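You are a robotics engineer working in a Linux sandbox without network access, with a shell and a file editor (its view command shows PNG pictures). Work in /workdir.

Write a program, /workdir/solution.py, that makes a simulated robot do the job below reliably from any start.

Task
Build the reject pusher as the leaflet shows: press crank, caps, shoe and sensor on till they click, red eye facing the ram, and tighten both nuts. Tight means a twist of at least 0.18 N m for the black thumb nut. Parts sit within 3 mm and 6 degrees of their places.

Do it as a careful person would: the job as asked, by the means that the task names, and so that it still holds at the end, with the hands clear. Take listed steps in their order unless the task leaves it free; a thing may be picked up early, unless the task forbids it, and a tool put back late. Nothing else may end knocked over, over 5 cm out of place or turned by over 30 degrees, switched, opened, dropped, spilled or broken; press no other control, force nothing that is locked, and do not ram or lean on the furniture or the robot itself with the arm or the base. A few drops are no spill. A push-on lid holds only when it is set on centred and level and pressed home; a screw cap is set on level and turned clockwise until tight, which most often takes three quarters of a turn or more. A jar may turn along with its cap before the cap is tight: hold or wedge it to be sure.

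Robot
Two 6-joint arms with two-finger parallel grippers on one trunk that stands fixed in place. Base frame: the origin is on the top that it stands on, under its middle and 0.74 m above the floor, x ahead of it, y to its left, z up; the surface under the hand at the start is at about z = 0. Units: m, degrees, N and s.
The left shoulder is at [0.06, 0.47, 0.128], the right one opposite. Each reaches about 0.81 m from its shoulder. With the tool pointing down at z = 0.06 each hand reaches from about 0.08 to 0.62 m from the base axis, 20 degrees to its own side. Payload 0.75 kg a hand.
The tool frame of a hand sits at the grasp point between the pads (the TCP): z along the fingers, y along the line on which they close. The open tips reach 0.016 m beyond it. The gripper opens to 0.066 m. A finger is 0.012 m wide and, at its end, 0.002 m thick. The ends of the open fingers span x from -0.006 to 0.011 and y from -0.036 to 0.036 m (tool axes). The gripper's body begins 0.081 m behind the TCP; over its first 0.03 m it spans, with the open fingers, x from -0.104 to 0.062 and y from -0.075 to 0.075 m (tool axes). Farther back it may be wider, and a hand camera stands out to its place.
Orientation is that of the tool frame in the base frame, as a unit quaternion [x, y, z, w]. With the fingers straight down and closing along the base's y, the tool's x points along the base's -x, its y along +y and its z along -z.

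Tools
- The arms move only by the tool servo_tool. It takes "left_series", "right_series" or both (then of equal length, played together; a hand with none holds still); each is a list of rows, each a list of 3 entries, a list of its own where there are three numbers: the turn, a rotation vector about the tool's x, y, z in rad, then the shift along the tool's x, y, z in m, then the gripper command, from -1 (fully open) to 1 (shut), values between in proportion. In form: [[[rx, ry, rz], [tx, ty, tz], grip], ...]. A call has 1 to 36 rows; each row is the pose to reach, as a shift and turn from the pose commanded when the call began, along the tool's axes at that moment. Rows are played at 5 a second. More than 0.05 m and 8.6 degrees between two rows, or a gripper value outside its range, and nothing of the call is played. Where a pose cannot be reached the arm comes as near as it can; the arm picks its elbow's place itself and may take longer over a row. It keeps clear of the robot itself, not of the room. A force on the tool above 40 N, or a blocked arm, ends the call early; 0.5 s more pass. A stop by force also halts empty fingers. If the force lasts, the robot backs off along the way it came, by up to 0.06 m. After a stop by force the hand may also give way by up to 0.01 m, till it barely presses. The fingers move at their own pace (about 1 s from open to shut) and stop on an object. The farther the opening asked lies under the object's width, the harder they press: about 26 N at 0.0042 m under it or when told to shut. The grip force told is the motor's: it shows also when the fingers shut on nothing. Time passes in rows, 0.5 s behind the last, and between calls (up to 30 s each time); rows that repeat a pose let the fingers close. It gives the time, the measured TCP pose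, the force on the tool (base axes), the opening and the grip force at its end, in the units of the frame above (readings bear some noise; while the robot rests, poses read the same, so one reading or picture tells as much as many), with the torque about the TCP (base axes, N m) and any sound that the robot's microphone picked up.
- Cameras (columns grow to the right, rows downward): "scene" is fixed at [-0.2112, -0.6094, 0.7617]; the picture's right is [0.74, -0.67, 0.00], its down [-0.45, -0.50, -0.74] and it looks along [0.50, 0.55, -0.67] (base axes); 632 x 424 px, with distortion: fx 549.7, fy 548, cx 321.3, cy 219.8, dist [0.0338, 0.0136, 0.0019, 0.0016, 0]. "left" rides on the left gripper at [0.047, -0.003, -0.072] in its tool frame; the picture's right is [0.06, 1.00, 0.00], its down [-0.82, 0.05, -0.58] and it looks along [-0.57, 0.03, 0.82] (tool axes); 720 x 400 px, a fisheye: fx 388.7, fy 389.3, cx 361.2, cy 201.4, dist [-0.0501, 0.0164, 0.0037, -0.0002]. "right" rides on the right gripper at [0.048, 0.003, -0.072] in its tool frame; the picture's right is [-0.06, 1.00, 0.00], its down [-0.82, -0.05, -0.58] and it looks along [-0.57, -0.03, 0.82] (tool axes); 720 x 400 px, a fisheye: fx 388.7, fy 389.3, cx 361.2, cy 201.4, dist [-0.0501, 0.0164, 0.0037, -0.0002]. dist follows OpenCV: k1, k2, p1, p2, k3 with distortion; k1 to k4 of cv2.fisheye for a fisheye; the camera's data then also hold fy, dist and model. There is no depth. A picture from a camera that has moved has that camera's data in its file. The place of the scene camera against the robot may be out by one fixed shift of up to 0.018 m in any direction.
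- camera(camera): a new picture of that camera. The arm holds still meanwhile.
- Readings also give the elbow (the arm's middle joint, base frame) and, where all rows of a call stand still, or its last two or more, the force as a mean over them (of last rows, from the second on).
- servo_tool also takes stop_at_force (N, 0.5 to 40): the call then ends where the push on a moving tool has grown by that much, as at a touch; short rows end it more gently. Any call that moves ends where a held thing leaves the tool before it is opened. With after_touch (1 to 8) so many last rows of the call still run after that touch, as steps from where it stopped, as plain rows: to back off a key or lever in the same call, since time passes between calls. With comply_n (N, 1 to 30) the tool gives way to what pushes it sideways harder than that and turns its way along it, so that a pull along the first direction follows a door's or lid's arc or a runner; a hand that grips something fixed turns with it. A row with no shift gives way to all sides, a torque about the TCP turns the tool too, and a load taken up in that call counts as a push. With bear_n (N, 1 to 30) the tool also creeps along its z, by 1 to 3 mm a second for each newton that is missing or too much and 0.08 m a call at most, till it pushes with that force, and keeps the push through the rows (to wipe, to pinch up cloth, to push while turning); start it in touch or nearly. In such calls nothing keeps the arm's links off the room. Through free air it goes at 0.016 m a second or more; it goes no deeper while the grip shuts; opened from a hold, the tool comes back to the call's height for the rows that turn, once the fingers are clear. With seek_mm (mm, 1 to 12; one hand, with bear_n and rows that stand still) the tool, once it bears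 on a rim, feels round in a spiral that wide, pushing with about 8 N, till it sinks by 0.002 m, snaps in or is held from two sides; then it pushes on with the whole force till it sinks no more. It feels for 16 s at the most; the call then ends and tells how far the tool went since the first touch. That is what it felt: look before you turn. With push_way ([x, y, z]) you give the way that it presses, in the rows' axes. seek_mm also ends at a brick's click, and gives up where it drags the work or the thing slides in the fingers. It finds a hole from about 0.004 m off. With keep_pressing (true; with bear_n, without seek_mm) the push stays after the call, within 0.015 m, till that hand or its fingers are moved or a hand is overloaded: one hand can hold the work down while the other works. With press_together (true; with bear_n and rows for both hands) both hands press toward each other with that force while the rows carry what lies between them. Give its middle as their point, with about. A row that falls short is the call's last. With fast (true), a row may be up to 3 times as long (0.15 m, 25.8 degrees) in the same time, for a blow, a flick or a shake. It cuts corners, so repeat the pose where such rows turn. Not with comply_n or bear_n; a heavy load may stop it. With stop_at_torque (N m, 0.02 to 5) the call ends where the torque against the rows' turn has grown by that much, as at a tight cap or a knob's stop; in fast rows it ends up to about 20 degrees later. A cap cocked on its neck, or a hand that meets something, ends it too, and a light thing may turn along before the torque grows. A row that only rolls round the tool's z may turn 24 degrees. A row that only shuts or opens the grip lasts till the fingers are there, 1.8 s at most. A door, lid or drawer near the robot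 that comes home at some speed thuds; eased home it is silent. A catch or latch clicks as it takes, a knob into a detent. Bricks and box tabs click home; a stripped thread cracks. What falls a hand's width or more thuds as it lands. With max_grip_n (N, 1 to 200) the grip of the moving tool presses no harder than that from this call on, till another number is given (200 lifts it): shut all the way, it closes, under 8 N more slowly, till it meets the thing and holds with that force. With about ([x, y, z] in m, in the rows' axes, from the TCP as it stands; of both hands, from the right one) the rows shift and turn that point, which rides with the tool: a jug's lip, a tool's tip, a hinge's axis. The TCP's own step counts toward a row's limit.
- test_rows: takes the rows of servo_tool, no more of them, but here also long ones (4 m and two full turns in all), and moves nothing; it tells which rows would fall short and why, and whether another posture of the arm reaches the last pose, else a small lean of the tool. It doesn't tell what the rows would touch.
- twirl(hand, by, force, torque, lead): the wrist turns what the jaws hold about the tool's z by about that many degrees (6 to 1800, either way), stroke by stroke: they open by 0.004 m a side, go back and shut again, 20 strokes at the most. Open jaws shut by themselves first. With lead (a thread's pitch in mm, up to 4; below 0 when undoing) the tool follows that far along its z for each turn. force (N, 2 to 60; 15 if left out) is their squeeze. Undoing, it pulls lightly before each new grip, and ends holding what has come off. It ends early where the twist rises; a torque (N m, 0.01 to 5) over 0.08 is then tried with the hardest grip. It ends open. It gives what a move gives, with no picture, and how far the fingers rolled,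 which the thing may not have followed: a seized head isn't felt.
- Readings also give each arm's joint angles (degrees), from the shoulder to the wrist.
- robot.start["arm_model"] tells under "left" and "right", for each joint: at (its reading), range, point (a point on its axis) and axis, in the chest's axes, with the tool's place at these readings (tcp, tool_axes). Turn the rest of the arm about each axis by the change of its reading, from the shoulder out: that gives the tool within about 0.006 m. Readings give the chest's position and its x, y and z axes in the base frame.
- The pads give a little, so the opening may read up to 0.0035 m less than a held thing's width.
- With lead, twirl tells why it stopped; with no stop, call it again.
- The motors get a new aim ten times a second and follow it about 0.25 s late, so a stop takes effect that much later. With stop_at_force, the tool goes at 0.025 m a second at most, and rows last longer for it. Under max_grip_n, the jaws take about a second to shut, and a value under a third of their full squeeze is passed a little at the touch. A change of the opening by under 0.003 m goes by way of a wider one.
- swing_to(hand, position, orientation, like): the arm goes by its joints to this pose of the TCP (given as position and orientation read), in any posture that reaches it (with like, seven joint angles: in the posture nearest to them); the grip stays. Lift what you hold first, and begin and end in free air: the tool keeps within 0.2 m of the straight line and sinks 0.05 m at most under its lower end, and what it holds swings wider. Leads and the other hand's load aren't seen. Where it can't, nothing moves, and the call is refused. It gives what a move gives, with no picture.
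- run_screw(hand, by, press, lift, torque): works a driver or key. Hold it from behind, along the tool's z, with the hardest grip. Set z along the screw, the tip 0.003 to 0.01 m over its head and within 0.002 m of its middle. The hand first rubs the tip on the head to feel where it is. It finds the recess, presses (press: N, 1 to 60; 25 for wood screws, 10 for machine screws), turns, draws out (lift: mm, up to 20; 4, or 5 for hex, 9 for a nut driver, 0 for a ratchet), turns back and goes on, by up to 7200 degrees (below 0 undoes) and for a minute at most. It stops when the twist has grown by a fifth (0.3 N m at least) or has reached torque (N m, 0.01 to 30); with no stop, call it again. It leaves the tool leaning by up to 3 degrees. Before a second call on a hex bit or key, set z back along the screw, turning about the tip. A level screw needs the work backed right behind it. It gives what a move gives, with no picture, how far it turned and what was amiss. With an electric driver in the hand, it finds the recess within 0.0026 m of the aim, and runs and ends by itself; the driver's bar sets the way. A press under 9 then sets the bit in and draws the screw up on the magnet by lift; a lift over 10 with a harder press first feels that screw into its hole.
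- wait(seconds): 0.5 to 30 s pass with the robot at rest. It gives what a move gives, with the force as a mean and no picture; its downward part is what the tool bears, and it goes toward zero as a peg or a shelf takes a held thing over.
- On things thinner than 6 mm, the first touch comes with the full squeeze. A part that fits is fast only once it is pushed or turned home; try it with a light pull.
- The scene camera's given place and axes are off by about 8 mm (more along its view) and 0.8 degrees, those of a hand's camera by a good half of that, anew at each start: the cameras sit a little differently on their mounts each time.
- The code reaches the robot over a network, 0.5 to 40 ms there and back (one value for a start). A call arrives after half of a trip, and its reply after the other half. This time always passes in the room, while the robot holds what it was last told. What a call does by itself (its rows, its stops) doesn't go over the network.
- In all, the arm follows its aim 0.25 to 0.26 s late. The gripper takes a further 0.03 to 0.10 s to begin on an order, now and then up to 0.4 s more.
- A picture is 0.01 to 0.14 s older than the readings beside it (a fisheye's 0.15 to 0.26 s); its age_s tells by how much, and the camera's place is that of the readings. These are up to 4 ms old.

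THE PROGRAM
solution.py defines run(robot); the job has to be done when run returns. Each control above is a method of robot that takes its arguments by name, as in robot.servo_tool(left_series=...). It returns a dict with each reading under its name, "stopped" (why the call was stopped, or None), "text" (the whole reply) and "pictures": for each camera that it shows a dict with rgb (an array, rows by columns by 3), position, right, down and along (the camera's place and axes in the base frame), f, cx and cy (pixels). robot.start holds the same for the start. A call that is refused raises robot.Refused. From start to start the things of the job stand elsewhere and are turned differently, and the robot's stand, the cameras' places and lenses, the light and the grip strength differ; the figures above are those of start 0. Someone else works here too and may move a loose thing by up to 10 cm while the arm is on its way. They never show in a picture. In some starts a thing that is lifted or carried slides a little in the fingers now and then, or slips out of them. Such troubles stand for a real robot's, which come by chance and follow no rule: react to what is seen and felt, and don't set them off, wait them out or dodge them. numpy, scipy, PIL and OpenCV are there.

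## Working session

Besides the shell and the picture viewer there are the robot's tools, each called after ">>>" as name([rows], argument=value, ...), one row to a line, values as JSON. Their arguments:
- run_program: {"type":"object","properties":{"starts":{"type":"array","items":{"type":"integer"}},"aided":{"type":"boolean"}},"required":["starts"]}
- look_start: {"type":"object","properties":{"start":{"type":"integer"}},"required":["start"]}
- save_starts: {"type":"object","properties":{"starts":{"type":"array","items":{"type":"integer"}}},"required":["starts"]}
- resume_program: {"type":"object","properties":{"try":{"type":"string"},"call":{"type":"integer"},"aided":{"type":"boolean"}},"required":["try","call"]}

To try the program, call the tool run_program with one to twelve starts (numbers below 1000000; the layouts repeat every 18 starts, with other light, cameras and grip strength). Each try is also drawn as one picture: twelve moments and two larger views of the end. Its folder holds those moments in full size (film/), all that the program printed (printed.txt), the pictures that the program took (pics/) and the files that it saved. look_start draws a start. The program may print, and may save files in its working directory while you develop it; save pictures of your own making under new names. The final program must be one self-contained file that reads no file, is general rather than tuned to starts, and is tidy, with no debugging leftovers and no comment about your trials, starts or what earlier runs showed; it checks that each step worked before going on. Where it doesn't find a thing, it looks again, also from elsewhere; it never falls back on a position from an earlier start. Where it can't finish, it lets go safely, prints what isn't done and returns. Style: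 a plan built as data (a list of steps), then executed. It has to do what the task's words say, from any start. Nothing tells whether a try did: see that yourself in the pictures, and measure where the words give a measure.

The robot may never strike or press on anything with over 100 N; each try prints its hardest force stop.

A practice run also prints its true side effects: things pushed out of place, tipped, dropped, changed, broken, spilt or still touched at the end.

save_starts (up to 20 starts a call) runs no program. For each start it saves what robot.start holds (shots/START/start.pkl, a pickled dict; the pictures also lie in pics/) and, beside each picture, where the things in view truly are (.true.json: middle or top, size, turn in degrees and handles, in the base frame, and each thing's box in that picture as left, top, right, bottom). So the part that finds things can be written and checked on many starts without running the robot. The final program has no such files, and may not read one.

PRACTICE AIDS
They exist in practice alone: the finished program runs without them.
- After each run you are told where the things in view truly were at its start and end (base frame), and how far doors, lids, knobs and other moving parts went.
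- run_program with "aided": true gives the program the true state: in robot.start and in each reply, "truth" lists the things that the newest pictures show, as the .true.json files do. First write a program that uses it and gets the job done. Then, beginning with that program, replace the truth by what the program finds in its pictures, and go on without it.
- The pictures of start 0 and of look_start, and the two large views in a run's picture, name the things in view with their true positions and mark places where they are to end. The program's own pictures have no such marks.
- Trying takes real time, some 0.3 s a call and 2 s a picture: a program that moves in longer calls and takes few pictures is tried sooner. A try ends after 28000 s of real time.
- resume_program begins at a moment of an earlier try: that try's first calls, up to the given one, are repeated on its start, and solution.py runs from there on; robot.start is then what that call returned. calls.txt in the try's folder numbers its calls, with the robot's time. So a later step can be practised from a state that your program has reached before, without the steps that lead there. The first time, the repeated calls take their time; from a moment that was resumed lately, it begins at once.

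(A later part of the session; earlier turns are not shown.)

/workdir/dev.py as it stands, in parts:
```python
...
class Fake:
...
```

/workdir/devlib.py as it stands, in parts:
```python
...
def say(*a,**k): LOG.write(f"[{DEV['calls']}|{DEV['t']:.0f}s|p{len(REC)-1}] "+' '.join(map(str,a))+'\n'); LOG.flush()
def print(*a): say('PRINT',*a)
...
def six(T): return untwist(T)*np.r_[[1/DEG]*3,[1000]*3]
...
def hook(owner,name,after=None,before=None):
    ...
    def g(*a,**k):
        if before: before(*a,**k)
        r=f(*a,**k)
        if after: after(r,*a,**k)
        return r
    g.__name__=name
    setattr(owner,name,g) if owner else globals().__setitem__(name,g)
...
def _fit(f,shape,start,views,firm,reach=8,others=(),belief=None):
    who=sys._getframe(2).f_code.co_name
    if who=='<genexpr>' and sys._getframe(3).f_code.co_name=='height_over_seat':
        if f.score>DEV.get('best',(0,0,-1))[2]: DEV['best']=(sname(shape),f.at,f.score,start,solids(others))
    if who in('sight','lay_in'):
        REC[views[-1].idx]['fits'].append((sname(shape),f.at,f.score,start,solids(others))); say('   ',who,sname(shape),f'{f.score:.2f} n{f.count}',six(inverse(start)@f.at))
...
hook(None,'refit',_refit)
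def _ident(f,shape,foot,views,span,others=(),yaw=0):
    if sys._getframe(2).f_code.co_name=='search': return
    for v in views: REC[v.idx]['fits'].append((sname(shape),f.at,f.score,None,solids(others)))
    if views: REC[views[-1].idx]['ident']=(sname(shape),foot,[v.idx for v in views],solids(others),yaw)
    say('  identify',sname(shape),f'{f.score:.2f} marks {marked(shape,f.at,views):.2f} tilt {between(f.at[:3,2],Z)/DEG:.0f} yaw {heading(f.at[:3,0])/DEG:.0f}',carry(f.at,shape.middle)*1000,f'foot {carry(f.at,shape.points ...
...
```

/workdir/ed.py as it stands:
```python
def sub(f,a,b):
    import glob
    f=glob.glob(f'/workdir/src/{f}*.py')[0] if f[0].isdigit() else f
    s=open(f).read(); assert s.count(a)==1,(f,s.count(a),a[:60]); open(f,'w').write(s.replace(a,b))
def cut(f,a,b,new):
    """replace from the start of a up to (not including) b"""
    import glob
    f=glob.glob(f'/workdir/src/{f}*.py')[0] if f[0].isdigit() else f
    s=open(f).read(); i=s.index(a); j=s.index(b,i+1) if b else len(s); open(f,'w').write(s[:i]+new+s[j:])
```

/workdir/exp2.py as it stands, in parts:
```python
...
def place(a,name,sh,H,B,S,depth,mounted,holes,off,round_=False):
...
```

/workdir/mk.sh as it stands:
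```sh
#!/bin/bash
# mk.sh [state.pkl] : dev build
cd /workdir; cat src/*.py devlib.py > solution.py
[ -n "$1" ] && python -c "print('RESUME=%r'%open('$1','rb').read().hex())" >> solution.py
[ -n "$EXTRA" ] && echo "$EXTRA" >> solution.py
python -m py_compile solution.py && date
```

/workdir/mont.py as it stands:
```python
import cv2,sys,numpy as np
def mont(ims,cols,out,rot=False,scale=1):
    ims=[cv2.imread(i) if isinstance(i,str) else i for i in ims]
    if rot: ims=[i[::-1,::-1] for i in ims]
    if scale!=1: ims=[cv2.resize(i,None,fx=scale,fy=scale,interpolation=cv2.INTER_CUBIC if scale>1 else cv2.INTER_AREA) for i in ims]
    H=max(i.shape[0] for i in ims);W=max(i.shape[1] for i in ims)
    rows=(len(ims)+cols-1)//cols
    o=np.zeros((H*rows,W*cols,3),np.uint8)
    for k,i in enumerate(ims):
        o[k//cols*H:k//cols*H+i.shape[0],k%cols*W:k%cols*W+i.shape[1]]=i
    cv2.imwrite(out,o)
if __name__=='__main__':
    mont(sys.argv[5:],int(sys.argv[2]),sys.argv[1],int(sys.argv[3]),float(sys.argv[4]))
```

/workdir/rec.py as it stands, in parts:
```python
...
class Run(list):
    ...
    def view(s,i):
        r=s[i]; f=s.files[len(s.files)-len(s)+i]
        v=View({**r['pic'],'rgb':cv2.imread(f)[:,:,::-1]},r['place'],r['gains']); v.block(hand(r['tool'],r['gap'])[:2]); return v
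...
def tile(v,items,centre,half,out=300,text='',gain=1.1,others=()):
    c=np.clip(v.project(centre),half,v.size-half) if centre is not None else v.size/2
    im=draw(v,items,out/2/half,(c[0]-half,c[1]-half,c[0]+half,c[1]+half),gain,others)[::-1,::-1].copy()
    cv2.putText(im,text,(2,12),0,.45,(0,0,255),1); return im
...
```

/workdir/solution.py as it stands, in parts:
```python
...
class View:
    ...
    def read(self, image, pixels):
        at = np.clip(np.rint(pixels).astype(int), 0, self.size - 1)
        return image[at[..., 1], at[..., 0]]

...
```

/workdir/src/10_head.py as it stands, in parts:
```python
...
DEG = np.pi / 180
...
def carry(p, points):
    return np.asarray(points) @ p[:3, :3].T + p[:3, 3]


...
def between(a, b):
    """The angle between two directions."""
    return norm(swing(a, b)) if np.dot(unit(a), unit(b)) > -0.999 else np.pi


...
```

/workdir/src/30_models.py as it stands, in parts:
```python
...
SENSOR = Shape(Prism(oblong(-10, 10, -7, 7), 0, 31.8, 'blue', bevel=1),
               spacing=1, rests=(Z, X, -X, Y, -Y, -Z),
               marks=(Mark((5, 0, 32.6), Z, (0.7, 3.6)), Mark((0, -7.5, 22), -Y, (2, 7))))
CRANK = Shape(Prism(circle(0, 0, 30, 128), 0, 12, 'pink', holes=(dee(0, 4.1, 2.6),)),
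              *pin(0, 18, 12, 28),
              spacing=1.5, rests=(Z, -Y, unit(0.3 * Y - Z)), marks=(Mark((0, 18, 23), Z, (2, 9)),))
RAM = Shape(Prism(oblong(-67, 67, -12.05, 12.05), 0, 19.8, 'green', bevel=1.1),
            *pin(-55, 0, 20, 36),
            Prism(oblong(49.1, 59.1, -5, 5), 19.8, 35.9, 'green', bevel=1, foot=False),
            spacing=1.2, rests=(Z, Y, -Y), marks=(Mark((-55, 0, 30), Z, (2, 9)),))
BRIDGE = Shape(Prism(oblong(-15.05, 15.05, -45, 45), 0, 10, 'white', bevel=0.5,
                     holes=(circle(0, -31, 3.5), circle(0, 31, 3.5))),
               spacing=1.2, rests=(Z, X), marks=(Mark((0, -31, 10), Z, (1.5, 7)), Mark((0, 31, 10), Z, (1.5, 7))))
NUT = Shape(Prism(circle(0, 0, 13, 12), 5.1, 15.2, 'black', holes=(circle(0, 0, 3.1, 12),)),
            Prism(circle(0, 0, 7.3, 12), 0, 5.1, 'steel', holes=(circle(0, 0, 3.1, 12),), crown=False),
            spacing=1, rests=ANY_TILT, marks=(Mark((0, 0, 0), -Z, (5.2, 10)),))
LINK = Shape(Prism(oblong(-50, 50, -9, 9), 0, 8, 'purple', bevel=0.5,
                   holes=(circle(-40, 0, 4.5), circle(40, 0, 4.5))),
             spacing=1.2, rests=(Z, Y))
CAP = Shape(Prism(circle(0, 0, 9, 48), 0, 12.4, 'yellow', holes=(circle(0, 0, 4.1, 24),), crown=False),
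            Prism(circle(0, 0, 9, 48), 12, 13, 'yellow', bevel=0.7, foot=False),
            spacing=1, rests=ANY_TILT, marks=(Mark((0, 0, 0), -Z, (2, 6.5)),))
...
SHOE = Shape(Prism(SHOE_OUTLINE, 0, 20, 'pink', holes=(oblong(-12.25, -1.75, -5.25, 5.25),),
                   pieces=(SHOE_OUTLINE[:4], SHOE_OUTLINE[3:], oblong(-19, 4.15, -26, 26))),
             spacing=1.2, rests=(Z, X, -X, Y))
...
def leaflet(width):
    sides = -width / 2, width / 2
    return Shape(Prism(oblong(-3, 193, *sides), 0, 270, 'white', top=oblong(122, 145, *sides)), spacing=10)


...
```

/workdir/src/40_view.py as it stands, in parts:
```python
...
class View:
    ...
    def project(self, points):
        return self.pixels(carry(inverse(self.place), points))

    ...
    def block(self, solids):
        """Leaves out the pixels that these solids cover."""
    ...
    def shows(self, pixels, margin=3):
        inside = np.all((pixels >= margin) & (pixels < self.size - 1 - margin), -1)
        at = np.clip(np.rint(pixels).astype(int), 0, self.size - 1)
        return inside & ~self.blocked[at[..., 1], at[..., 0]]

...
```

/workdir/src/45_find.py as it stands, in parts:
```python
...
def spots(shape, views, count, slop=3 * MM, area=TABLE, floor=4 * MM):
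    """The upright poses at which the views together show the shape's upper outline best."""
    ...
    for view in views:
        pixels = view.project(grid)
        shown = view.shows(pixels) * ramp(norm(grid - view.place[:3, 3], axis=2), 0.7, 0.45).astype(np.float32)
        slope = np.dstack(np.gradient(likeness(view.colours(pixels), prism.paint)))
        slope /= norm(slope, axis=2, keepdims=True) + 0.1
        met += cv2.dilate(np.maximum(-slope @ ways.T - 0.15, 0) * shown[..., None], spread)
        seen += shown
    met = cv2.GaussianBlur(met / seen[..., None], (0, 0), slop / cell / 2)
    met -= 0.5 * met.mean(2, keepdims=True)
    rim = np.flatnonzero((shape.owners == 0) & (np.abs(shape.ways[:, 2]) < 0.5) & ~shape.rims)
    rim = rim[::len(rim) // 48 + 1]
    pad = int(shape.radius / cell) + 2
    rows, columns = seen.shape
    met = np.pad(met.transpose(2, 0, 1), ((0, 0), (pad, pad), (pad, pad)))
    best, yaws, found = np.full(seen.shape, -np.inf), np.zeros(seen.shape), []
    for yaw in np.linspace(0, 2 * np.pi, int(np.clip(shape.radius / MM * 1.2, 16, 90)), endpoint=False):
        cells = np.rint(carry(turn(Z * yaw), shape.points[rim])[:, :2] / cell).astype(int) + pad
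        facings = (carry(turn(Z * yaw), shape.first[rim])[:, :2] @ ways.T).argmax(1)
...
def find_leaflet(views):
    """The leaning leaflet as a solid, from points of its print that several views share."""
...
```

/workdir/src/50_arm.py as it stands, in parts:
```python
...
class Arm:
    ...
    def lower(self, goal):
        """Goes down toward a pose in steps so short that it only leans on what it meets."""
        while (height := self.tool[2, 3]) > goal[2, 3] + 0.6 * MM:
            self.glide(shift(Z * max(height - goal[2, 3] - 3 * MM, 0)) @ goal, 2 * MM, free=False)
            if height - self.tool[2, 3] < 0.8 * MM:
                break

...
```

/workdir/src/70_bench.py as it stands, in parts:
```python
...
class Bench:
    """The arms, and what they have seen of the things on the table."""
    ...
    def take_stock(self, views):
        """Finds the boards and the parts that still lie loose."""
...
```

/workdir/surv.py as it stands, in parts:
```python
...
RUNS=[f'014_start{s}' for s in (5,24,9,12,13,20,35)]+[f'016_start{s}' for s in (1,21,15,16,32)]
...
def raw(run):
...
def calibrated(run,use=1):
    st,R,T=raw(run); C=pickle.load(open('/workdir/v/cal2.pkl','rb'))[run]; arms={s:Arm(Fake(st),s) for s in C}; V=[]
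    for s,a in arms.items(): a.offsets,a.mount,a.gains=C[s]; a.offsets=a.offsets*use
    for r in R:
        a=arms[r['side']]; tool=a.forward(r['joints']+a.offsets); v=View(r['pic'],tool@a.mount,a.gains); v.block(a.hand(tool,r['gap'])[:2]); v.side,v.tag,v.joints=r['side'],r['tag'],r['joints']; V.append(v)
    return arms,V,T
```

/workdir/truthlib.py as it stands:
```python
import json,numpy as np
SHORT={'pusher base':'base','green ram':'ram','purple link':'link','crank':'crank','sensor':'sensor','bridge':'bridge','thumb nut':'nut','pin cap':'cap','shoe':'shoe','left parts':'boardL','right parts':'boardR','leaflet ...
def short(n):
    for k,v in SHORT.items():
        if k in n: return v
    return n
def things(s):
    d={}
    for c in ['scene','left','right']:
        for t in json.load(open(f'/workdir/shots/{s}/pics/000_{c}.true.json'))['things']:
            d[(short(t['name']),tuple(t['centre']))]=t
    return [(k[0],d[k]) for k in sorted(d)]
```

```bash
cd /workdir && cat surv.py | head -40; cat > stock.py <<'EOF'
# offline take_stock on the recorded survey of a run
from rec import *
import dev
from truthlib import short,things
def bench_of(name,n=32):
    R=Run(name); s=int(name.split('start')[1]); b=Bench(Fake(pickle.load(open('shots/0/start.pkl','rb'))))
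    st=pickle.load(open(sorted(glob.glob(R.dir+'/state_*.pkl'),key=lambda f:int(f.split('_')[-1][:-4]))[1],'rb'))
    for a,d in zip(b.arms,st['arms']): a.__dict__.update(d)
    b.base=st['base']; b.leaflet=[(leaflet(w),at) for w,at in st['leaflet']]
    return R,b,[R.view(i) for i in range(n)],s
NAME={v:k for k,v in vars(dev).items() if isinstance(v,Shape)}
if __name__=='__main__':
  _id=dev.identify; C=[]
  def ident(shape,foot,*a):
      f=_id(shape,foot,*a); C.append((NAME[shape],f.score,carry(f.at,shape.middle),between(f.at[:3,2],Z)/DEG)); return f
  dev.identify=ident
  for d in sorted(sum([glob.glob('runs/'+p) for p in sys.argv[1].split(',')],[])):
    R,b,V,s=bench_of(d[5:]); C.clear(); t0=time.time(); b.take_stock(V); T=things(s%18)+things(s%18+18); line=f'{d[5:]} {time.time()-t0:.0f}s'
    def near(n,m): return min(((norm((t['centre']-m)[:2]),t) for k,t in T if k.startswith(n.lower())),key=lambda x:x[0])
    for it in b.loose:
        n=NAME[it.shape]; m=carry(it.at,it.shape.middle); e,t=near(n,m); sc=[c for c in C if np.allclose(c[2],m)][0]
        line+=f' | {n[:3]} {sc[1]:.2f}'+(f' ERR{e*1000:.0f}' if e>.012 else '')+(f' t{sc[3]:.0f}/{t["tilt"]}' if abs(sc[3]-t['tilt'])>8 else '')
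    print(line,'| false:',[(c[0][:3],round(float(c[1]),2)) for c in C if near(c[0],c[2])[0]>.02 and c[1]>.35])
    if len(sys.argv)>2: [print(c[0],f'{c[1]:.2f}',c[2]*1000,f'{c[3]:.0f}') for c in C if c[0]==sys.argv[2]]
EOF
OMP_NUM_THREADS=1 python stock.py '017_start1*' BRIDGE
```

```text
from dev import *
from truthlib import short
RUNS=[f'014_start{s}' for s in (5,24,9,12,13,20,35)]+[f'016_start{s}' for s in (1,21,15,16,32)]
def rgb(f): return cv2.imread(f)[:,:,::-1]
def raw(run):
    R=pickle.load(open(f'runs/{run}/log.pkl','rb')); s=int(run.split('start')[1])
    F=[f for f in sorted(glob.glob(f'runs/{run}/pics/*.png'),key=lambda f:int(f.split('/')[-1].split('_')[0])) if '/000_' not in f]
    for r,f in zip(R,F): r['pic']['rgb']=rgb(f)
    T={}
    for r in R:
        for t in r['truth']:
            if not any(k[0]==short(t['name']) and norm(np.subtract(k[1],t['centre']))<.005 for k in T): T[(short(t['name']),tuple(t['centre']))]=t
    return pickle.load(open(f'shots/{s}/start.pkl','rb')),R,[(k[0],T[k]) for k in sorted(T)]
def tpose(t): return shift([*t['centre'][:2],t['foot_top_z'][0]])@turn(Z*t['yaw']*DEG)
def calibrated(run,use=1):
    st,R,T=raw(run); C=pickle.load(open('/workdir/v/cal2.pkl','rb'))[run]; arms={s:Arm(Fake(st),s) for s in C}; V=[]
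    for s,a in arms.items(): a.offsets,a.mount,a.gains=C[s]; a.offsets=a.offsets*use
    for r in R:
        a=arms[r['side']]; tool=a.forward(r['joints']+a.offsets); v=View(r['pic'],tool@a.mount,a.gains); v.block(a.hand(tool,r['gap'])[:2]); v.side,v.tag,v.joints=r['side'],r['tag'],r['joints']; V.append(v)
    return arms,V,T
017_start10 36s | SEN 1.07 | CRA 0.95 | RAM 0.65 | BRI 0.25 ERR309 t12/0 | NUT 0.79 | NUT 0.79 | LIN 0.80 | CAP 0.87 | CAP 0.62 | SHO 0.91 | false: []
BRIDGE 0.05 [397.32  87.52  17.21] 5
BRIDGE 0.02 [380.57 -76.4    9.96] 0
BRIDGE 0.06 [ 177.3  -367.66   21.16] 0
BRIDGE 0.06 [383.23 -20.27   8.37] 0
BRIDGE 0.05 [397.32  87.52  17.21] 5
BRIDGE 0.05 [380.75 -85.13  26.72] 90
BRIDGE 0.06 [ 177.3  -367.66   21.16] 0
BRIDGE 0.05 [384.38 -16.37  22.13] 90
BRIDGE 0.07 [379.03 -66.44  19.64] 0
BRIDGE 0.25 [280.91  15.25  18.87] 12
BRIDGE 0.20 [297.58 135.21  31.22] 0
BRIDGE 0.07 [384.89  -8.07   8.31] 0
BRIDGE 0.07 [379.03 -66.44  19.64] 0
BRIDGE 0.25 [280.91  15.25  18.87] 12
BRIDGE 0.20 [297.58 135.21  31.22] 0
BRIDGE 0.06 [387.05   2.76  23.95] 90
BRIDGE 0.10 [276.73 -20.27  46.92] 0
BRIDGE 0.05 [379.36 -61.37  52.41] 0
BRIDGE 0.05 [408.23 152.34  13.73] 0
BRIDGE 0.08 [291.    57.39  44.06] 0
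BRIDGE 0.14 [277.05 -22.46  53.42] 86
BRIDGE 0.07 [379.46 -57.31  55.45] 90
BRIDGE 0.05 [408.23 152.34  13.73] 0
BRIDGE 0.08 [291.    57.39  44.06] 0
017_start11 17s | SEN 0.75 | CRA 0.80 | RAM 0.78 | BRI 0.89 | NUT 0.82 | NUT 0.81 | LIN 0.77 | CAP 0.75 | CAP 0.74 | SHO 0.84 | false: []
BRIDGE 0.89 [ 225.92 -321.4    11.75] 0
```

```bash
cd /workdir && cat > t.py <<'EOF'
from stock import *
R,b,V,s=bench_of('017_start10'); p=np.array([.05,-.186,.005]); ims=[]
for v in V: v.block(b.stand+b.leaflet)
for i,v in enumerate(V):
    if v.shows(v.project(p)): ims.append(tile(v,[],p,100,200,f'{i} {norm(v.place[:3,3]-p):.2f}',1))
mont(ims,6,'v/a.png')
print([six(a)[2:5] for a in spots(BRIDGE,V,10)])
EOF
OMP_NUM_THREADS=1 python t.py
```

```text
[array([170.53, 412.5 ,  97.5 ]), array([ -6.32, 392.5 , -85.  ]), array([-138.95,  162.5 , -390.  ]), array([ -6.32, 400.  , -20.  ]), array([ 145.26,   52.5 , -185.  ]), array([ -6.32, 420.  , 157.5 ]), array([ -6.32, 405.  ,  35.  ]), array([ 12.63, 185.  , 470.  ]), array([170.53, 427.5 , 212.5 ]), array([-176.84,  185.  , -465.  ])]
```

View /workdir/v/a.png

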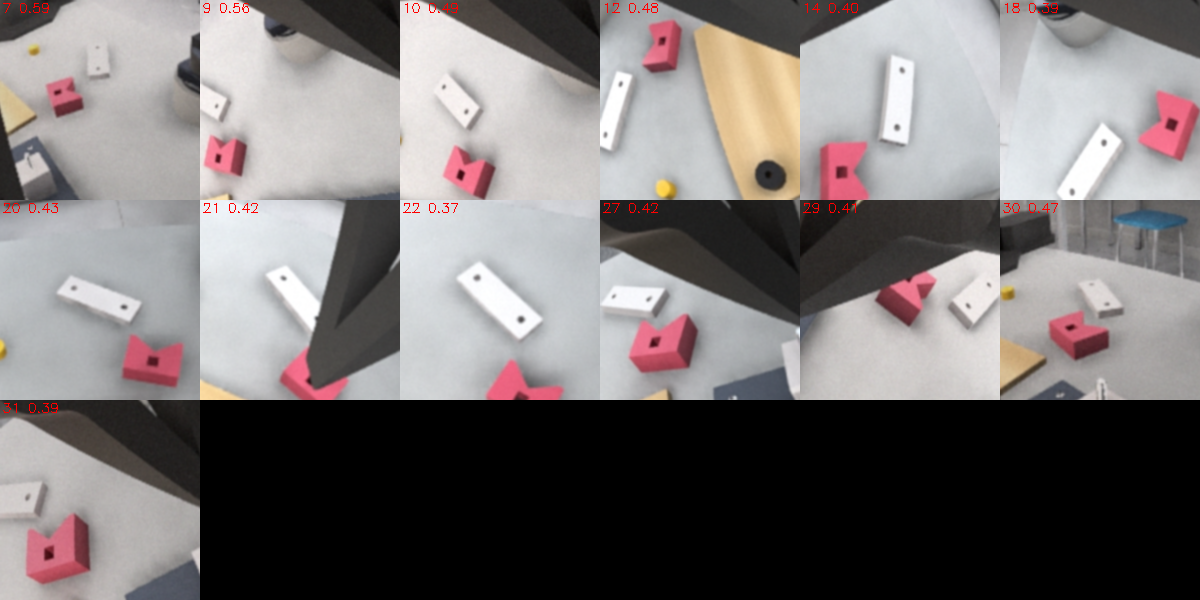

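```bash
cd /workdir && sed -i 's/a.hand(tool/hand(tool/' surv.py && python - <<'EOF'
from ed import *
sub('45',"    met -= 0.5 * met.mean(2, keepdims=True)\n","    met = np.tanh((met - 0.5 * met.mean(2, keepdims=True)) / SAT)\n")
EOF
cat > t.py <<'EOF'
from surv import *
import stock,dev
from truthlib import things
SH=dict(sensor=SENSOR,crank=CRANK,ram=RAM,bridge=BRIDGE,nut=NUT,link=LINK,cap=CAP,shoe=SHOE)
for run in (RUNS+['017_start10','017_start11'])[int(sys.argv[1])::2]:
    if run[:3]=='017': R,b,V,s=stock.bench_of(run); T=things(s)
    else: arms,V,T=calibrated(run); b=Bench(Fake(raw(run)[0]))
    lf=find_leaflet(V)
    for v in V: v.block(b.stand+[lf])
    line=run
    for n in ('bridge','nut','cap','shoe'):
        line+=' '+n
        for dev.SAT in (10,.3,.15):
            S=spots(SH[n],V,10); line+=' '+','.join(str(next((k for k,a in enumerate(S) if norm((a[:3,3]-t['centre'])[:2])<.02),'X')) for k,t in T if k==n)
    print(line,flush=True)
EOF
export OMP_NUM_THREADS=1; python t.py 0 > v/o1.txt & python t.py 1; wait; cat v/o1.txt
```

```text
014_start24 bridge 2 0 0 nut 1,0 1,0 1,0 cap 0,1 0,1 0,1 shoe 0 0 0
014_start12 bridge 0 0 0 nut 1,0 1,0 1,0 cap 0,1 0,1 0,1 shoe 0 0 0
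014_start20 bridge 2 0 0 nut 0,1 0,1 0,1 cap 1,0 0,1 0,1 shoe 0 0 0
016_start1 bridge 1 0 0 nut 0,1 0,1 0,1 cap 1,0 1,0 1,0 shoe 0 0 0
016_start15 bridge 0 0 0 nut 1,0 1,0 1,0 cap 1,0 1,0 0,1 shoe 0 0 0
016_start32 bridge 0 0 0 nut 2,0 1,0 2,0 cap 0,1 0,1 1,0 shoe 0 0 0
017_start11 bridge 1 0 0 nut 2,0 2,0 1,0 cap 0,1 1,0 1,0 shoe 0 0 0
014_start5 bridge 4 0 0 nut 2,1 1,0 1,0 cap 1,0 1,0 1,0 shoe 0 0 0
014_start9 bridge 0 0 0 nut 0,1 0,1 0,1 cap 0,1 0,1 0,1 shoe 0 0 0
014_start13 bridge 5 0 0 nut 1,0 1,0 1,0 cap 1,0 1,0 1,0 shoe 0 0 0
014_start35 bridge 3 0 0 nut 1,0 1,0 1,0 cap 0,1 0,1 0,1 shoe 0 0 0
016_start21 bridge 1 0 0 nut 1,0 1,0 1,0 cap 1,0 1,0 1,0 shoe 0 0 0
016_start16 bridge 1 0 0 nut 0,1 0,1 0,1 cap 0,1 0,1 0,1 shoe 0 0 0
017_start10 bridge 4 0 0 nut 0,1 0,1 0,1 cap 1,0 1,0 1,0 shoe 0 0 0
```

```bash
cd /workdir && sed -i 's| / SAT)| / 0.2)|' src/45_find.py && rm -rf runs/018*/pics; EXTRA="go_on()" ./mk.sh
```

```text
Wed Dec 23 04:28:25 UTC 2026
```

>>> run_program(starts=[1,3,5,6,9,12,15,16], aided=true)

```text
start 1: the program ran to its end; ended at 144 s after 71 calls; force stops 0; side effects: none; picture: runs/019_start1/film.png
truly, at the start (base frame, m): pusher base with its motor middle [0.226, -0.003, 0.034], turned -87.0 degrees; green ram middle [0.118, 0.27, 0.023], turned 128.0 degrees; purple link middle [0.277, 0.243, 0.019], turned -98.0 degrees; white bridge middle [0.352, 0.022, 0.005], turned 143.0 degrees; pink crank disc middle [0.364, 0.269, 0.014], turned -120.0 degrees; yellow pin cap middle [0.175, -0.19, 0.015], turned 40.0 degrees; yellow pin cap middle [0.267, -0.414, 0.007], turned 20.0 degrees; black thumb nut middle [0.317, -0.414, 0.012], turned 5.0 degrees; black thumb nut middle [0.371, -0.215, 0.008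], turned 83.0 degrees; pink pusher shoe middle [0.188, -0.367, 0.018], turned 134.0 degrees; blue sensor middle [0.229, 0.341, 0.024], turned -61.0 degrees; left parts board of the reject pusher middle [0.243, 0.295, 0.008], turned -98.0 degrees; leaflet middle [0.539, -0.084, 0.133], turned -97.0 degrees; right parts board of the reject pusher middle [0.252, -0.29, 0.004], turned -94.0 degrees
truly, at the end (base frame, m): pusher base with its motor middle [0.226, -0.003, 0.034], turned -87.0 degrees; green ram middle [0.118, 0.27, 0.023], turned 128.0 degrees; purple link middle [0.277, 0.243, 0.019], turned -98.0 degrees; white bridge middle [0.352, 0.022, 0.005], turned 143.0 degrees; pink crank disc middle [0.364, 0.269, 0.014], turned -120.0 degrees; yellow pin cap middle [0.175, -0.19, 0.015], turned 40.0 degrees; yellow pin cap middle [0.267, -0.414, 0.007], turned 20.0 degrees; black thumb nut middle [0.317, -0.414, 0.012], turned 5.0 degrees; black thumb nut middle [0.371, -0.215, 0.008], turned 83.0 degrees; pink pusher shoe middle [0.188, -0.367, 0.018], turned 134.0 degrees; blue sensor middle [0.229, 0.341, 0.024], turned -61.0 degrees; leaflet middle [0.539, -0.084, 0.133], turned -97.0 degrees; right parts board of the reject pusher middle [0.252, -0.29, 0.004], turned -94.0 degrees; left parts board of the reject pusher middle [0.243, 0.295, 0.008], turned -98.0 degrees

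start 3: the program ran to its end; ended at 146 s after 71 calls; force stops 0; side effects: none; picture: runs/019_start3/film.png
truly, at the start (base frame, m): pusher base with its motor middle [0.213, -0.016, 0.034], turned -90.0 degrees; green ram middle [0.085, 0.202, 0.024], turned -169.0 degrees; purple link middle [0.235, 0.222, 0.019], turned -98.0 degrees; white bridge middle [0.413, -0.346, 0.005], turned -142.0 degrees; pink crank disc middle [0.176, 0.333, 0.022], turned -86.0 degrees; yellow pin cap middle [0.074, -0.316, 0.007], turned 95.0 degrees; yellow pin cap middle [0.163, -0.343, 0.015], turned 83.0 degrees; black thumb nut middle [0.307, -0.188, 0.011], turned 156.0 degrees; black thumb nut middle [0.079, -0.269, 0.008], turned 114.0 degrees; pink pusher shoe middle [0.219, -0.21, 0.018], turned 50.0 degrees; blue sensor middle [0.199, 0.204, 0.024], turned -107.0 degrees; leaflet middle [0.479, 0.066, 0.133], turned -78.0 degrees; left parts board of the reject pusher middle [0.202, 0.275, 0.008], turned -98.0 degrees; right parts board of the reject pusher middle [0.223, -0.301, 0.004], turned -90.0 degrees
truly, at the end (base frame, m): pusher base with its motor middle [0.213, -0.016, 0.034], turned -90.0 degrees; green ram middle [0.085, 0.202, 0.024], turned -169.0 degrees; purple link middle [0.235, 0.222, 0.019], turned -98.0 degrees; white bridge middle [0.413, -0.346, 0.005], turned -142.0 degrees; pink crank disc middle [0.176, 0.333, 0.022], turned -86.0 degrees; yellow pin cap middle [0.074, -0.316, 0.007], turned 95.0 degrees; yellow pin cap middle [0.163, -0.343, 0.015], turned 83.0 degrees; black thumb nut middle [0.307, -0.188, 0.011], turned 156.0 degrees; black thumb nut middle [0.079, -0.269, 0.008], turned 114.0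 degrees; pink pusher shoe middle [0.219, -0.21, 0.018], turned 50.0 degrees; blue sensor middle [0.199, 0.204, 0.024], turned -107.0 degrees; leaflet middle [0.479, 0.066, 0.133], turned -78.0 degrees; right parts board of the reject pusher middle [0.223, -0.301, 0.004], turned -90.0 degrees; left parts board of the reject pusher middle [0.202, 0.275, 0.008], turned -98.0 degrees

start 5: the program ran to its end; ended at 144 s after 71 calls; force stops 0; side effects: none; picture: runs/019_start5/film.png
truly, at the start (base frame, m): pusher base with its motor middle [0.281, 0.029, 0.034], turned -82.0 degrees; green ram middle [0.313, 0.432, 0.025], turned 64.0 degrees; purple link middle [0.309, 0.269, 0.019], turned -93.0 degrees; white bridge middle [0.126, -0.112, 0.005], turned 26.0 degrees; pink crank disc middle [0.071, 0.308, 0.014], turned -77.0 degrees; yellow pin cap middle [0.401, -0.145, 0.009], turned 161.0 degrees; yellow pin cap middle [0.362, -0.329, 0.007], turned -167.0 degrees; black thumb nut middle [0.468, -0.236, 0.008], turned -42.0 degrees; black thumb nut middle [0.053, -0.206, 0.008], turned -74.0 degrees; pink pusher shoe middle [0.215, -0.208, 0.018], turned -166.0 degrees; blue sensor middle [0.143, 0.145, 0.016], turned 1.0 degrees; leaflet middle [0.522, 0.045, 0.133], turned -90.0 degrees; left parts board of the reject pusher middle [0.272, 0.32, 0.008], turned -93.0 degrees; right parts board of the reject pusher middle [0.263, -0.246, 0.004], turned -90.0 degrees
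truly, at the end (base frame, m): pusher base with its motor middle [0.281, 0.029, 0.034], turned -82.0 degrees; green ram middle [0.313, 0.432, 0.025], turned 64.0 degrees; purple link middle [0.309, 0.269, 0.019], turned -93.0 degrees; white bridge middle [0.126, -0.112, 0.005], turned 26.0 degrees; pink crank disc middle [0.071, 0.308, 0.014], turned -77.0 degrees; yellow pin cap middle [0.401, -0.145, 0.009], turned 161.0 degrees; yellow pin cap middle [0.362, -0.329, 0.007], turned -167.0 degrees; black thumb nut middle [0.468, -0.236, 0.008], turned -42.0 degrees; black thumb nut middle [0.053, -0.206, 0.008], turned -74.0 degrees; pink pusher shoe middle [0.215, -0.208, 0.018], turned -166.0 degrees; blue sensor middle [0.143, 0.145, 0.016], turned 1.0 degrees; leaflet middle [0.522, 0.045, 0.133], turned -90.0 degrees; right parts board of the reject pusher middle [0.263, -0.246, 0.004], turned -90.0 degrees; left parts board of the reject pusher middle [0.272, 0.32, 0.008], turned -93.0 degrees

start 6: the program ran to its end; ended at 144 s after 70 calls; force stops 0; side effects: none; picture: runs/019_start6/film.png
truly, at the start (base frame, m): pusher base with its motor middle [0.303, 0.038, 0.034], turned -90.0 degrees; green ram middle [0.375, 0.401, 0.023], turned -119.0 degrees; purple link middle [0.303, 0.266, 0.019], turned -90.0 degrees; white bridge middle [0.294, -0.205, 0.013], turned -8.0 degrees; pink crank disc middle [0.264, 0.465, 0.014], turned -116.0 degrees; yellow pin cap middle [0.326, -0.329, 0.015], turned 179.0 degrees; yellow pin cap middle [0.22, -0.401, 0.007], turned -20.0 degrees; black thumb nut middle [0.259, -0.34, 0.016], turned -149.0 degrees; black thumb nut middle [0.17, -0.011, 0.008], turned 53.0 degrees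; pink pusher shoe middle [0.393, -0.236, 0.01], turned 144.0 degrees; blue sensor middle [0.378, 0.223, 0.01], turned -12.0 degrees; leaflet middle [0.55, 0.038, 0.133], turned -80.0 degrees; right parts board of the reject pusher middle [0.249, -0.239, 0.004], turned -82.0 degrees; left parts board of the reject pusher middle [0.263, 0.314, 0.008], turned -90.0 degrees
truly, at the end (base frame, m): pusher base with its motor middle [0.303, 0.038, 0.034], turned -90.0 degrees; green ram middle [0.375, 0.401, 0.023], turned -119.0 degrees; purple link middle [0.303, 0.266, 0.019], turned -90.0 degrees; white bridge middle [0.294, -0.205, 0.013], turned -8.0 degrees; yellow pin cap middle [0.326, -0.329, 0.015], turned 179.0 degrees; yellow pin cap middle [0.22, -0.401, 0.007], turned -20.0 degrees; black thumb nut middle [0.259, -0.34, 0.016], turned -149.0 degrees; black thumb nut middle [0.17, -0.011, 0.008], turned 53.0 degrees; pink pusher shoe middle [0.393, -0.236, 0.01], turned 144.0 degrees; blue sensor middle [0.378, 0.223, 0.01], turned -12.0 degrees; leaflet middle [0.55, 0.038, 0.133], turned -80.0 degrees; left parts board of the reject pusher middle [0.263, 0.314, 0.008], turned -90.0 degrees; right parts board of the reject pusher middle [0.249, -0.239, 0.004], turned -82.0 degrees

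start 9: the program ran to its end; ended at 144 s after 70 calls; force stops 0; side effects: none; picture: runs/019_start9/film.png
truly, at the start (base frame, m): pusher base with its motor middle [0.236, 0.034, 0.034], turned 34.0 degrees; green ram middle [0.133, 0.303, 0.023], turned 160.0 degrees; purple link middle [0.303, 0.266, 0.019], turned -90.0 degrees; white bridge middle [0.171, -0.338, 0.012], turned 2.0 degrees; pink crank disc middle [0.436, 0.3, 0.014], turned -84.0 degrees; yellow pin cap middle [0.252, -0.348, 0.009], turned 171.0 degrees; yellow pin cap middle [0.298, -0.387, 0.007], turned -128.0 degrees; black thumb nut middle [0.437, -0.305, 0.008], turned -49.0 degrees; black thumb nut middle [0.224, -0.411, 0.008], turned 8.0 degrees; pink pusher shoe middle [0.141, -0.208, 0.014], turned 141.0 degrees; blue sensor middle [0.179, 0.392, 0.024], turned -113.0 degrees; left parts board of the reject pusher middle [0.263, 0.314, 0.008], turned -90.0 degrees; right parts board of the reject pusher middle [0.25, -0.231, 0.004], turned -96.0 degrees; leaflet middle [0.54, -0.043, 0.133], turned -79.0 degrees
truly, at the end (base frame, m): pusher base with its motor middle [0.236, 0.034, 0.034], turned 34.0 degrees; green ram middle [0.133, 0.303, 0.023], turned 160.0 degrees; purple link middle [0.303, 0.266, 0.019], turned -90.0 degrees; white bridge middle [0.171, -0.338, 0.012], turned 2.0 degrees; pink crank disc middle [0.436, 0.3, 0.014], turned -84.0 degrees; yellow pin cap middle [0.252, -0.348, 0.009], turned 171.0 degrees; yellow pin cap middle [0.298, -0.387, 0.007], turned -128.0 degrees; black thumb nut middle [0.437, -0.305, 0.008], turned -49.0 degrees; black thumb nut middle [0.224, -0.411, 0.008], turned 8.0 degrees; pink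 pusher shoe middle [0.141, -0.208, 0.014], turned 141.0 degrees; blue sensor middle [0.179, 0.392, 0.024], turned -113.0 degrees; leaflet middle [0.54, -0.043, 0.133], turned -79.0 degrees; left parts board of the reject pusher middle [0.263, 0.314, 0.008], turned -90.0 degrees; right parts board of the reject pusher middle [0.25, -0.231, 0.004], turned -96.0 degrees

start 12: the program ran to its end; ended at 143 s after 70 calls; force stops 0; side effects: none; picture: runs/019_start12/film.png
truly, at the start (base frame, m): pusher base with its motor middle [0.224, 0.031, 0.034], turned 28.0 degrees; green ram middle [0.326, 0.489, 0.018], turned 5.0 degrees; purple link middle [0.303, 0.266, 0.019], turned -90.0 degrees; white bridge middle [0.17, -0.375, 0.005], turned -88.0 degrees; pink crank disc middle [0.172, 0.311, 0.021], turned 83.0 degrees; yellow pin cap middle [0.174, -0.119, 0.007], turned 68.0 degrees; yellow pin cap middle [0.192, -0.316, 0.015], turned -55.0 degrees; black thumb nut middle [0.242, -0.236, 0.016], turned -63.0 degrees; black thumb nut middle [0.134, -0.285, 0.008], turned 79.0 degrees; pink pusher shoe middle [0.345, -0.181, 0.018], turned 172.0 degrees; blue sensor middle [0.393, 0.367, 0.016], turned 88.0 degrees; right parts board of the reject pusher middle [0.263, -0.246, 0.004], turned -90.0 degrees; leaflet middle [0.547, 0.104, 0.133], turned -105.0 degrees; left parts board of the reject pusher middle [0.263, 0.314, 0.008], turned -90.0 degrees
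truly, at the end (base frame, m): pusher base with its motor middle [0.224, 0.031, 0.034], turned 28.0 degrees; green ram middle [0.326, 0.489, 0.018], turned 5.0 degrees; purple link middle [0.303, 0.266, 0.019], turned -90.0 degrees; white bridge middle [0.17, -0.375, 0.005], turned -88.0 degrees; pink crank disc middle [0.172, 0.311, 0.021], turned 83.0 degrees; yellow pin cap middle [0.174, -0.119, 0.007], turned 68.0 degrees; yellow pin cap middle [0.192, -0.316, 0.015], turned -55.0 degrees; black thumb nut middle [0.242, -0.236, 0.016], turned -63.0 degrees; black thumb nut middle [0.134, -0.285, 0.008], turned 79.0 degrees; pink pusher shoe middle [0.345, -0.181, 0.018], turned 172.0 degrees; blue sensor middle [0.393, 0.367, 0.016], turned 88.0 degrees; right parts board of the reject pusher middle [0.263, -0.246, 0.004], turned -90.0 degrees; leaflet middle [0.547, 0.104, 0.133], turned -105.0 degrees; left parts board of the reject pusher middle [0.263, 0.314, 0.008], turned -90.0 degrees

start 15: the program ran to its end; ended at 144 s after 71 calls; force stops 0; side effects: none; picture: runs/019_start15/film.png
truly, at the start (base frame, m): pusher base with its motor middle [0.263, -0.016, 0.034], turned -90.0 degrees; green ram middle [0.164, 0.14, 0.016], turned -2.0 degrees; purple link middle [0.304, 0.225, 0.019], turned -90.0 degrees; white bridge middle [0.31, -0.213, 0.013], turned 71.0 degrees; pink crank disc middle [0.024, 0.192, 0.014], turned -140.0 degrees; yellow pin cap middle [0.404, -0.366, 0.007], turned -131.0 degrees; yellow pin cap middle [0.166, -0.235, 0.01], turned -86.0 degrees; black thumb nut middle [0.302, -0.467, 0.008], turned 98.0 degrees; black thumb nut middle [0.058, -0.263, 0.008], turned 46.0 degrees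; pink pusher shoe middle [0.231, -0.443, 0.01], turned 122.0 degrees; blue sensor middle [0.07, 0.264, 0.016], turned 3.0 degrees; left parts board of the reject pusher middle [0.263, 0.272, 0.008], turned -90.0 degrees; leaflet middle [0.524, -0.086, 0.133], turned -98.0 degrees; right parts board of the reject pusher middle [0.257, -0.305, 0.004], turned -93.0 degrees
truly, at the end (base frame, m): pusher base with its motor middle [0.263, -0.016, 0.034], turned -90.0 degrees; green ram middle [0.164, 0.14, 0.016], turned -2.0 degrees; purple link middle [0.304, 0.225, 0.019], turned -90.0 degrees; white bridge middle [0.31, -0.213, 0.013], turned 71.0 degrees; pink crank disc middle [0.024, 0.192, 0.014], turned -140.0 degrees; yellow pin cap middle [0.404, -0.366, 0.007], turned -131.0 degrees; yellow pin cap middle [0.166, -0.235, 0.01], turned -86.0 degrees; black thumb nut middle [0.302, -0.467, 0.008], turned 98.0 degrees; black thumb nut middle [0.058, -0.263, 0.008], turned 46.0 degrees; pink pusher shoe middle [0.231, -0.443, 0.01], turned 122.0 degrees; blue sensor middle [0.07, 0.264, 0.016], turned 3.0 degrees; leaflet middle [0.524, -0.086, 0.133], turned -98.0 degrees; right parts board of the reject pusher middle [0.257, -0.305, 0.004], turned -93.0 degrees; left parts board of the reject pusher middle [0.263, 0.272, 0.008], turned -90.0 degrees

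start 16: the program ran to its end; ended at 147 s after 71 calls; force stops 0; side effects: none; picture: runs/019_start16/film.png
truly, at the start (base frame, m): pusher base with its motor middle [0.149, -0.014, 0.034], turned 79.0 degrees; green ram middle [0.034, 0.199, 0.018], turned 18.0 degrees; purple link middle [0.303, 0.216, 0.019], turned -90.0 degrees; white bridge middle [0.173, -0.227, 0.011], turned 180.0 degrees; pink crank disc middle [0.111, 0.333, 0.014], turned 95.0 degrees; yellow pin cap middle [0.368, -0.272, 0.007], turned 152.0 degrees; yellow pin cap middle [0.376, -0.161, 0.007], turned -66.0 degrees; black thumb nut middle [0.372, 0.021, 0.008], turned -118.0 degrees; black thumb nut middle [0.244, -0.459, 0.008], turned 82.0 degrees; pink pusher shoe middle [0.356, -0.365, 0.016], turned -78.0 degrees; blue sensor middle [0.219, 0.439, 0.016], turned 154.0 degrees; leaflet middle [0.507, -0.07, 0.133], turned -90.0 degrees; left parts board of the reject pusher middle [0.263, 0.264, 0.008], turned -90.0 degrees; right parts board of the reject pusher middle [0.263, -0.296, 0.004], turned -90.0 degrees
truly, at the end (base frame, m): pusher base with its motor middle [0.149, -0.014, 0.034], turned 79.0 degrees; green ram middle [0.034, 0.199, 0.018], turned 18.0 degrees; purple link middle [0.303, 0.216, 0.019], turned -90.0 degrees; white bridge middle [0.173, -0.227, 0.011], turned 180.0 degrees; pink crank disc middle [0.111, 0.333, 0.014], turned 95.0 degrees; yellow pin cap middle [0.368, -0.272, 0.007], turned 152.0 degrees; yellow pin cap middle [0.376, -0.161, 0.007], turned -66.0 degrees; black thumb nut middle [0.372, 0.021, 0.008], turned -118.0 degrees; black thumb nut middle [0.244, -0.459, 0.008], turned 82.0 degrees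; pink pusher shoe middle [0.356, -0.365, 0.016], turned -78.0 degrees; blue sensor middle [0.219, 0.439, 0.016], turned 154.0 degrees; right parts board of the reject pusher middle [0.263, -0.296, 0.004], turned -90.0 degrees; left parts board of the reject pusher middle [0.263, 0.264, 0.008], turned -90.0 degrees; leaflet middle [0.507, -0.07, 0.133], turned -90.0 degrees
```

```bash
cd /workdir; for d in runs/019*; do echo $d; grep -E "PRINT|CRASH|Error|END|pop|leant|thud" $d/log.txt | cut -c1-150; done
```

```text
runs/019_start1
[71|144s|p31] CRASH ARTS.get(name), shunned)
TypeError: _ident() takes from 5 to 7 positional arguments but 8 were given
[71|144s|p31] END cpu 29
runs/019_start12
[70|143s|p31] CRASH ARTS.get(name), shunned)
TypeError: _ident() takes from 5 to 7 positional arguments but 8 were given
[70|143s|p31] END cpu 28
runs/019_start15
[71|144s|p31] CRASH ARTS.get(name), shunned)
TypeError: _ident() takes from 5 to 7 positional arguments but 8 were given
[71|144s|p31] END cpu 27
runs/019_start16
[71|147s|p31] CRASH ARTS.get(name), shunned)
TypeError: _ident() takes from 5 to 7 positional arguments but 8 were given
[71|147s|p31] END cpu 30
runs/019_start3
[71|146s|p31] CRASH ARTS.get(name), shunned)
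TypeError: _ident() takes from 5 to 7 positional arguments but 8 were given
[71|146s|p31] END cpu 30
runs/019_start5
[71|144s|p31] CRASH ARTS.get(name), shunned)
TypeError: _ident() takes from 5 to 7 positional arguments but 8 were given
[71|144s|p31] END cpu 27
runs/019_start6
[70|144s|p31] CRASH ARTS.get(name), shunned)
TypeError: _ident() takes from 5 to 7 positional arguments but 8 were given
[70|144s|p31] END cpu 28
runs/019_start9
[70|144s|p31] CRASH ARTS.get(name), shunned)
TypeError: _ident() takes from 5 to 7 positional arguments but 8 were given
[70|144s|p31] END cpu 29
```

```bash
cd /workdir && sed -i 's/def _ident(f,shape,foot,views,span,others=(),yaw=0):/def _ident(f,shape,foot,views,span,others=(),yaw=0,rests=None):/' devlib.py && python - <<'EOF'
from ed import *
cut('devlib.py',"        if before: before","        return r\n    g.__name__","""        def safe(h,*a,**k):
            try: h and h(*a,**k)
            except Exception: say('HOOK',traceback.format_exc()[-200:])
        safe(before,*a,**k)
        r=f(*a,**k)
        safe(after,r,*a,**k)
""")
s=open('devlib.py').read().replace('_getframe(3)','_getframe(4)').replace('_getframe(2)','_getframe(3)'); open('devlib.py','w').write(s)
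EOF
rm -rf runs/019*/pics; EXTRA="go_on()" ./mk.sh
```

```text
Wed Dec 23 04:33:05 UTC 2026
```

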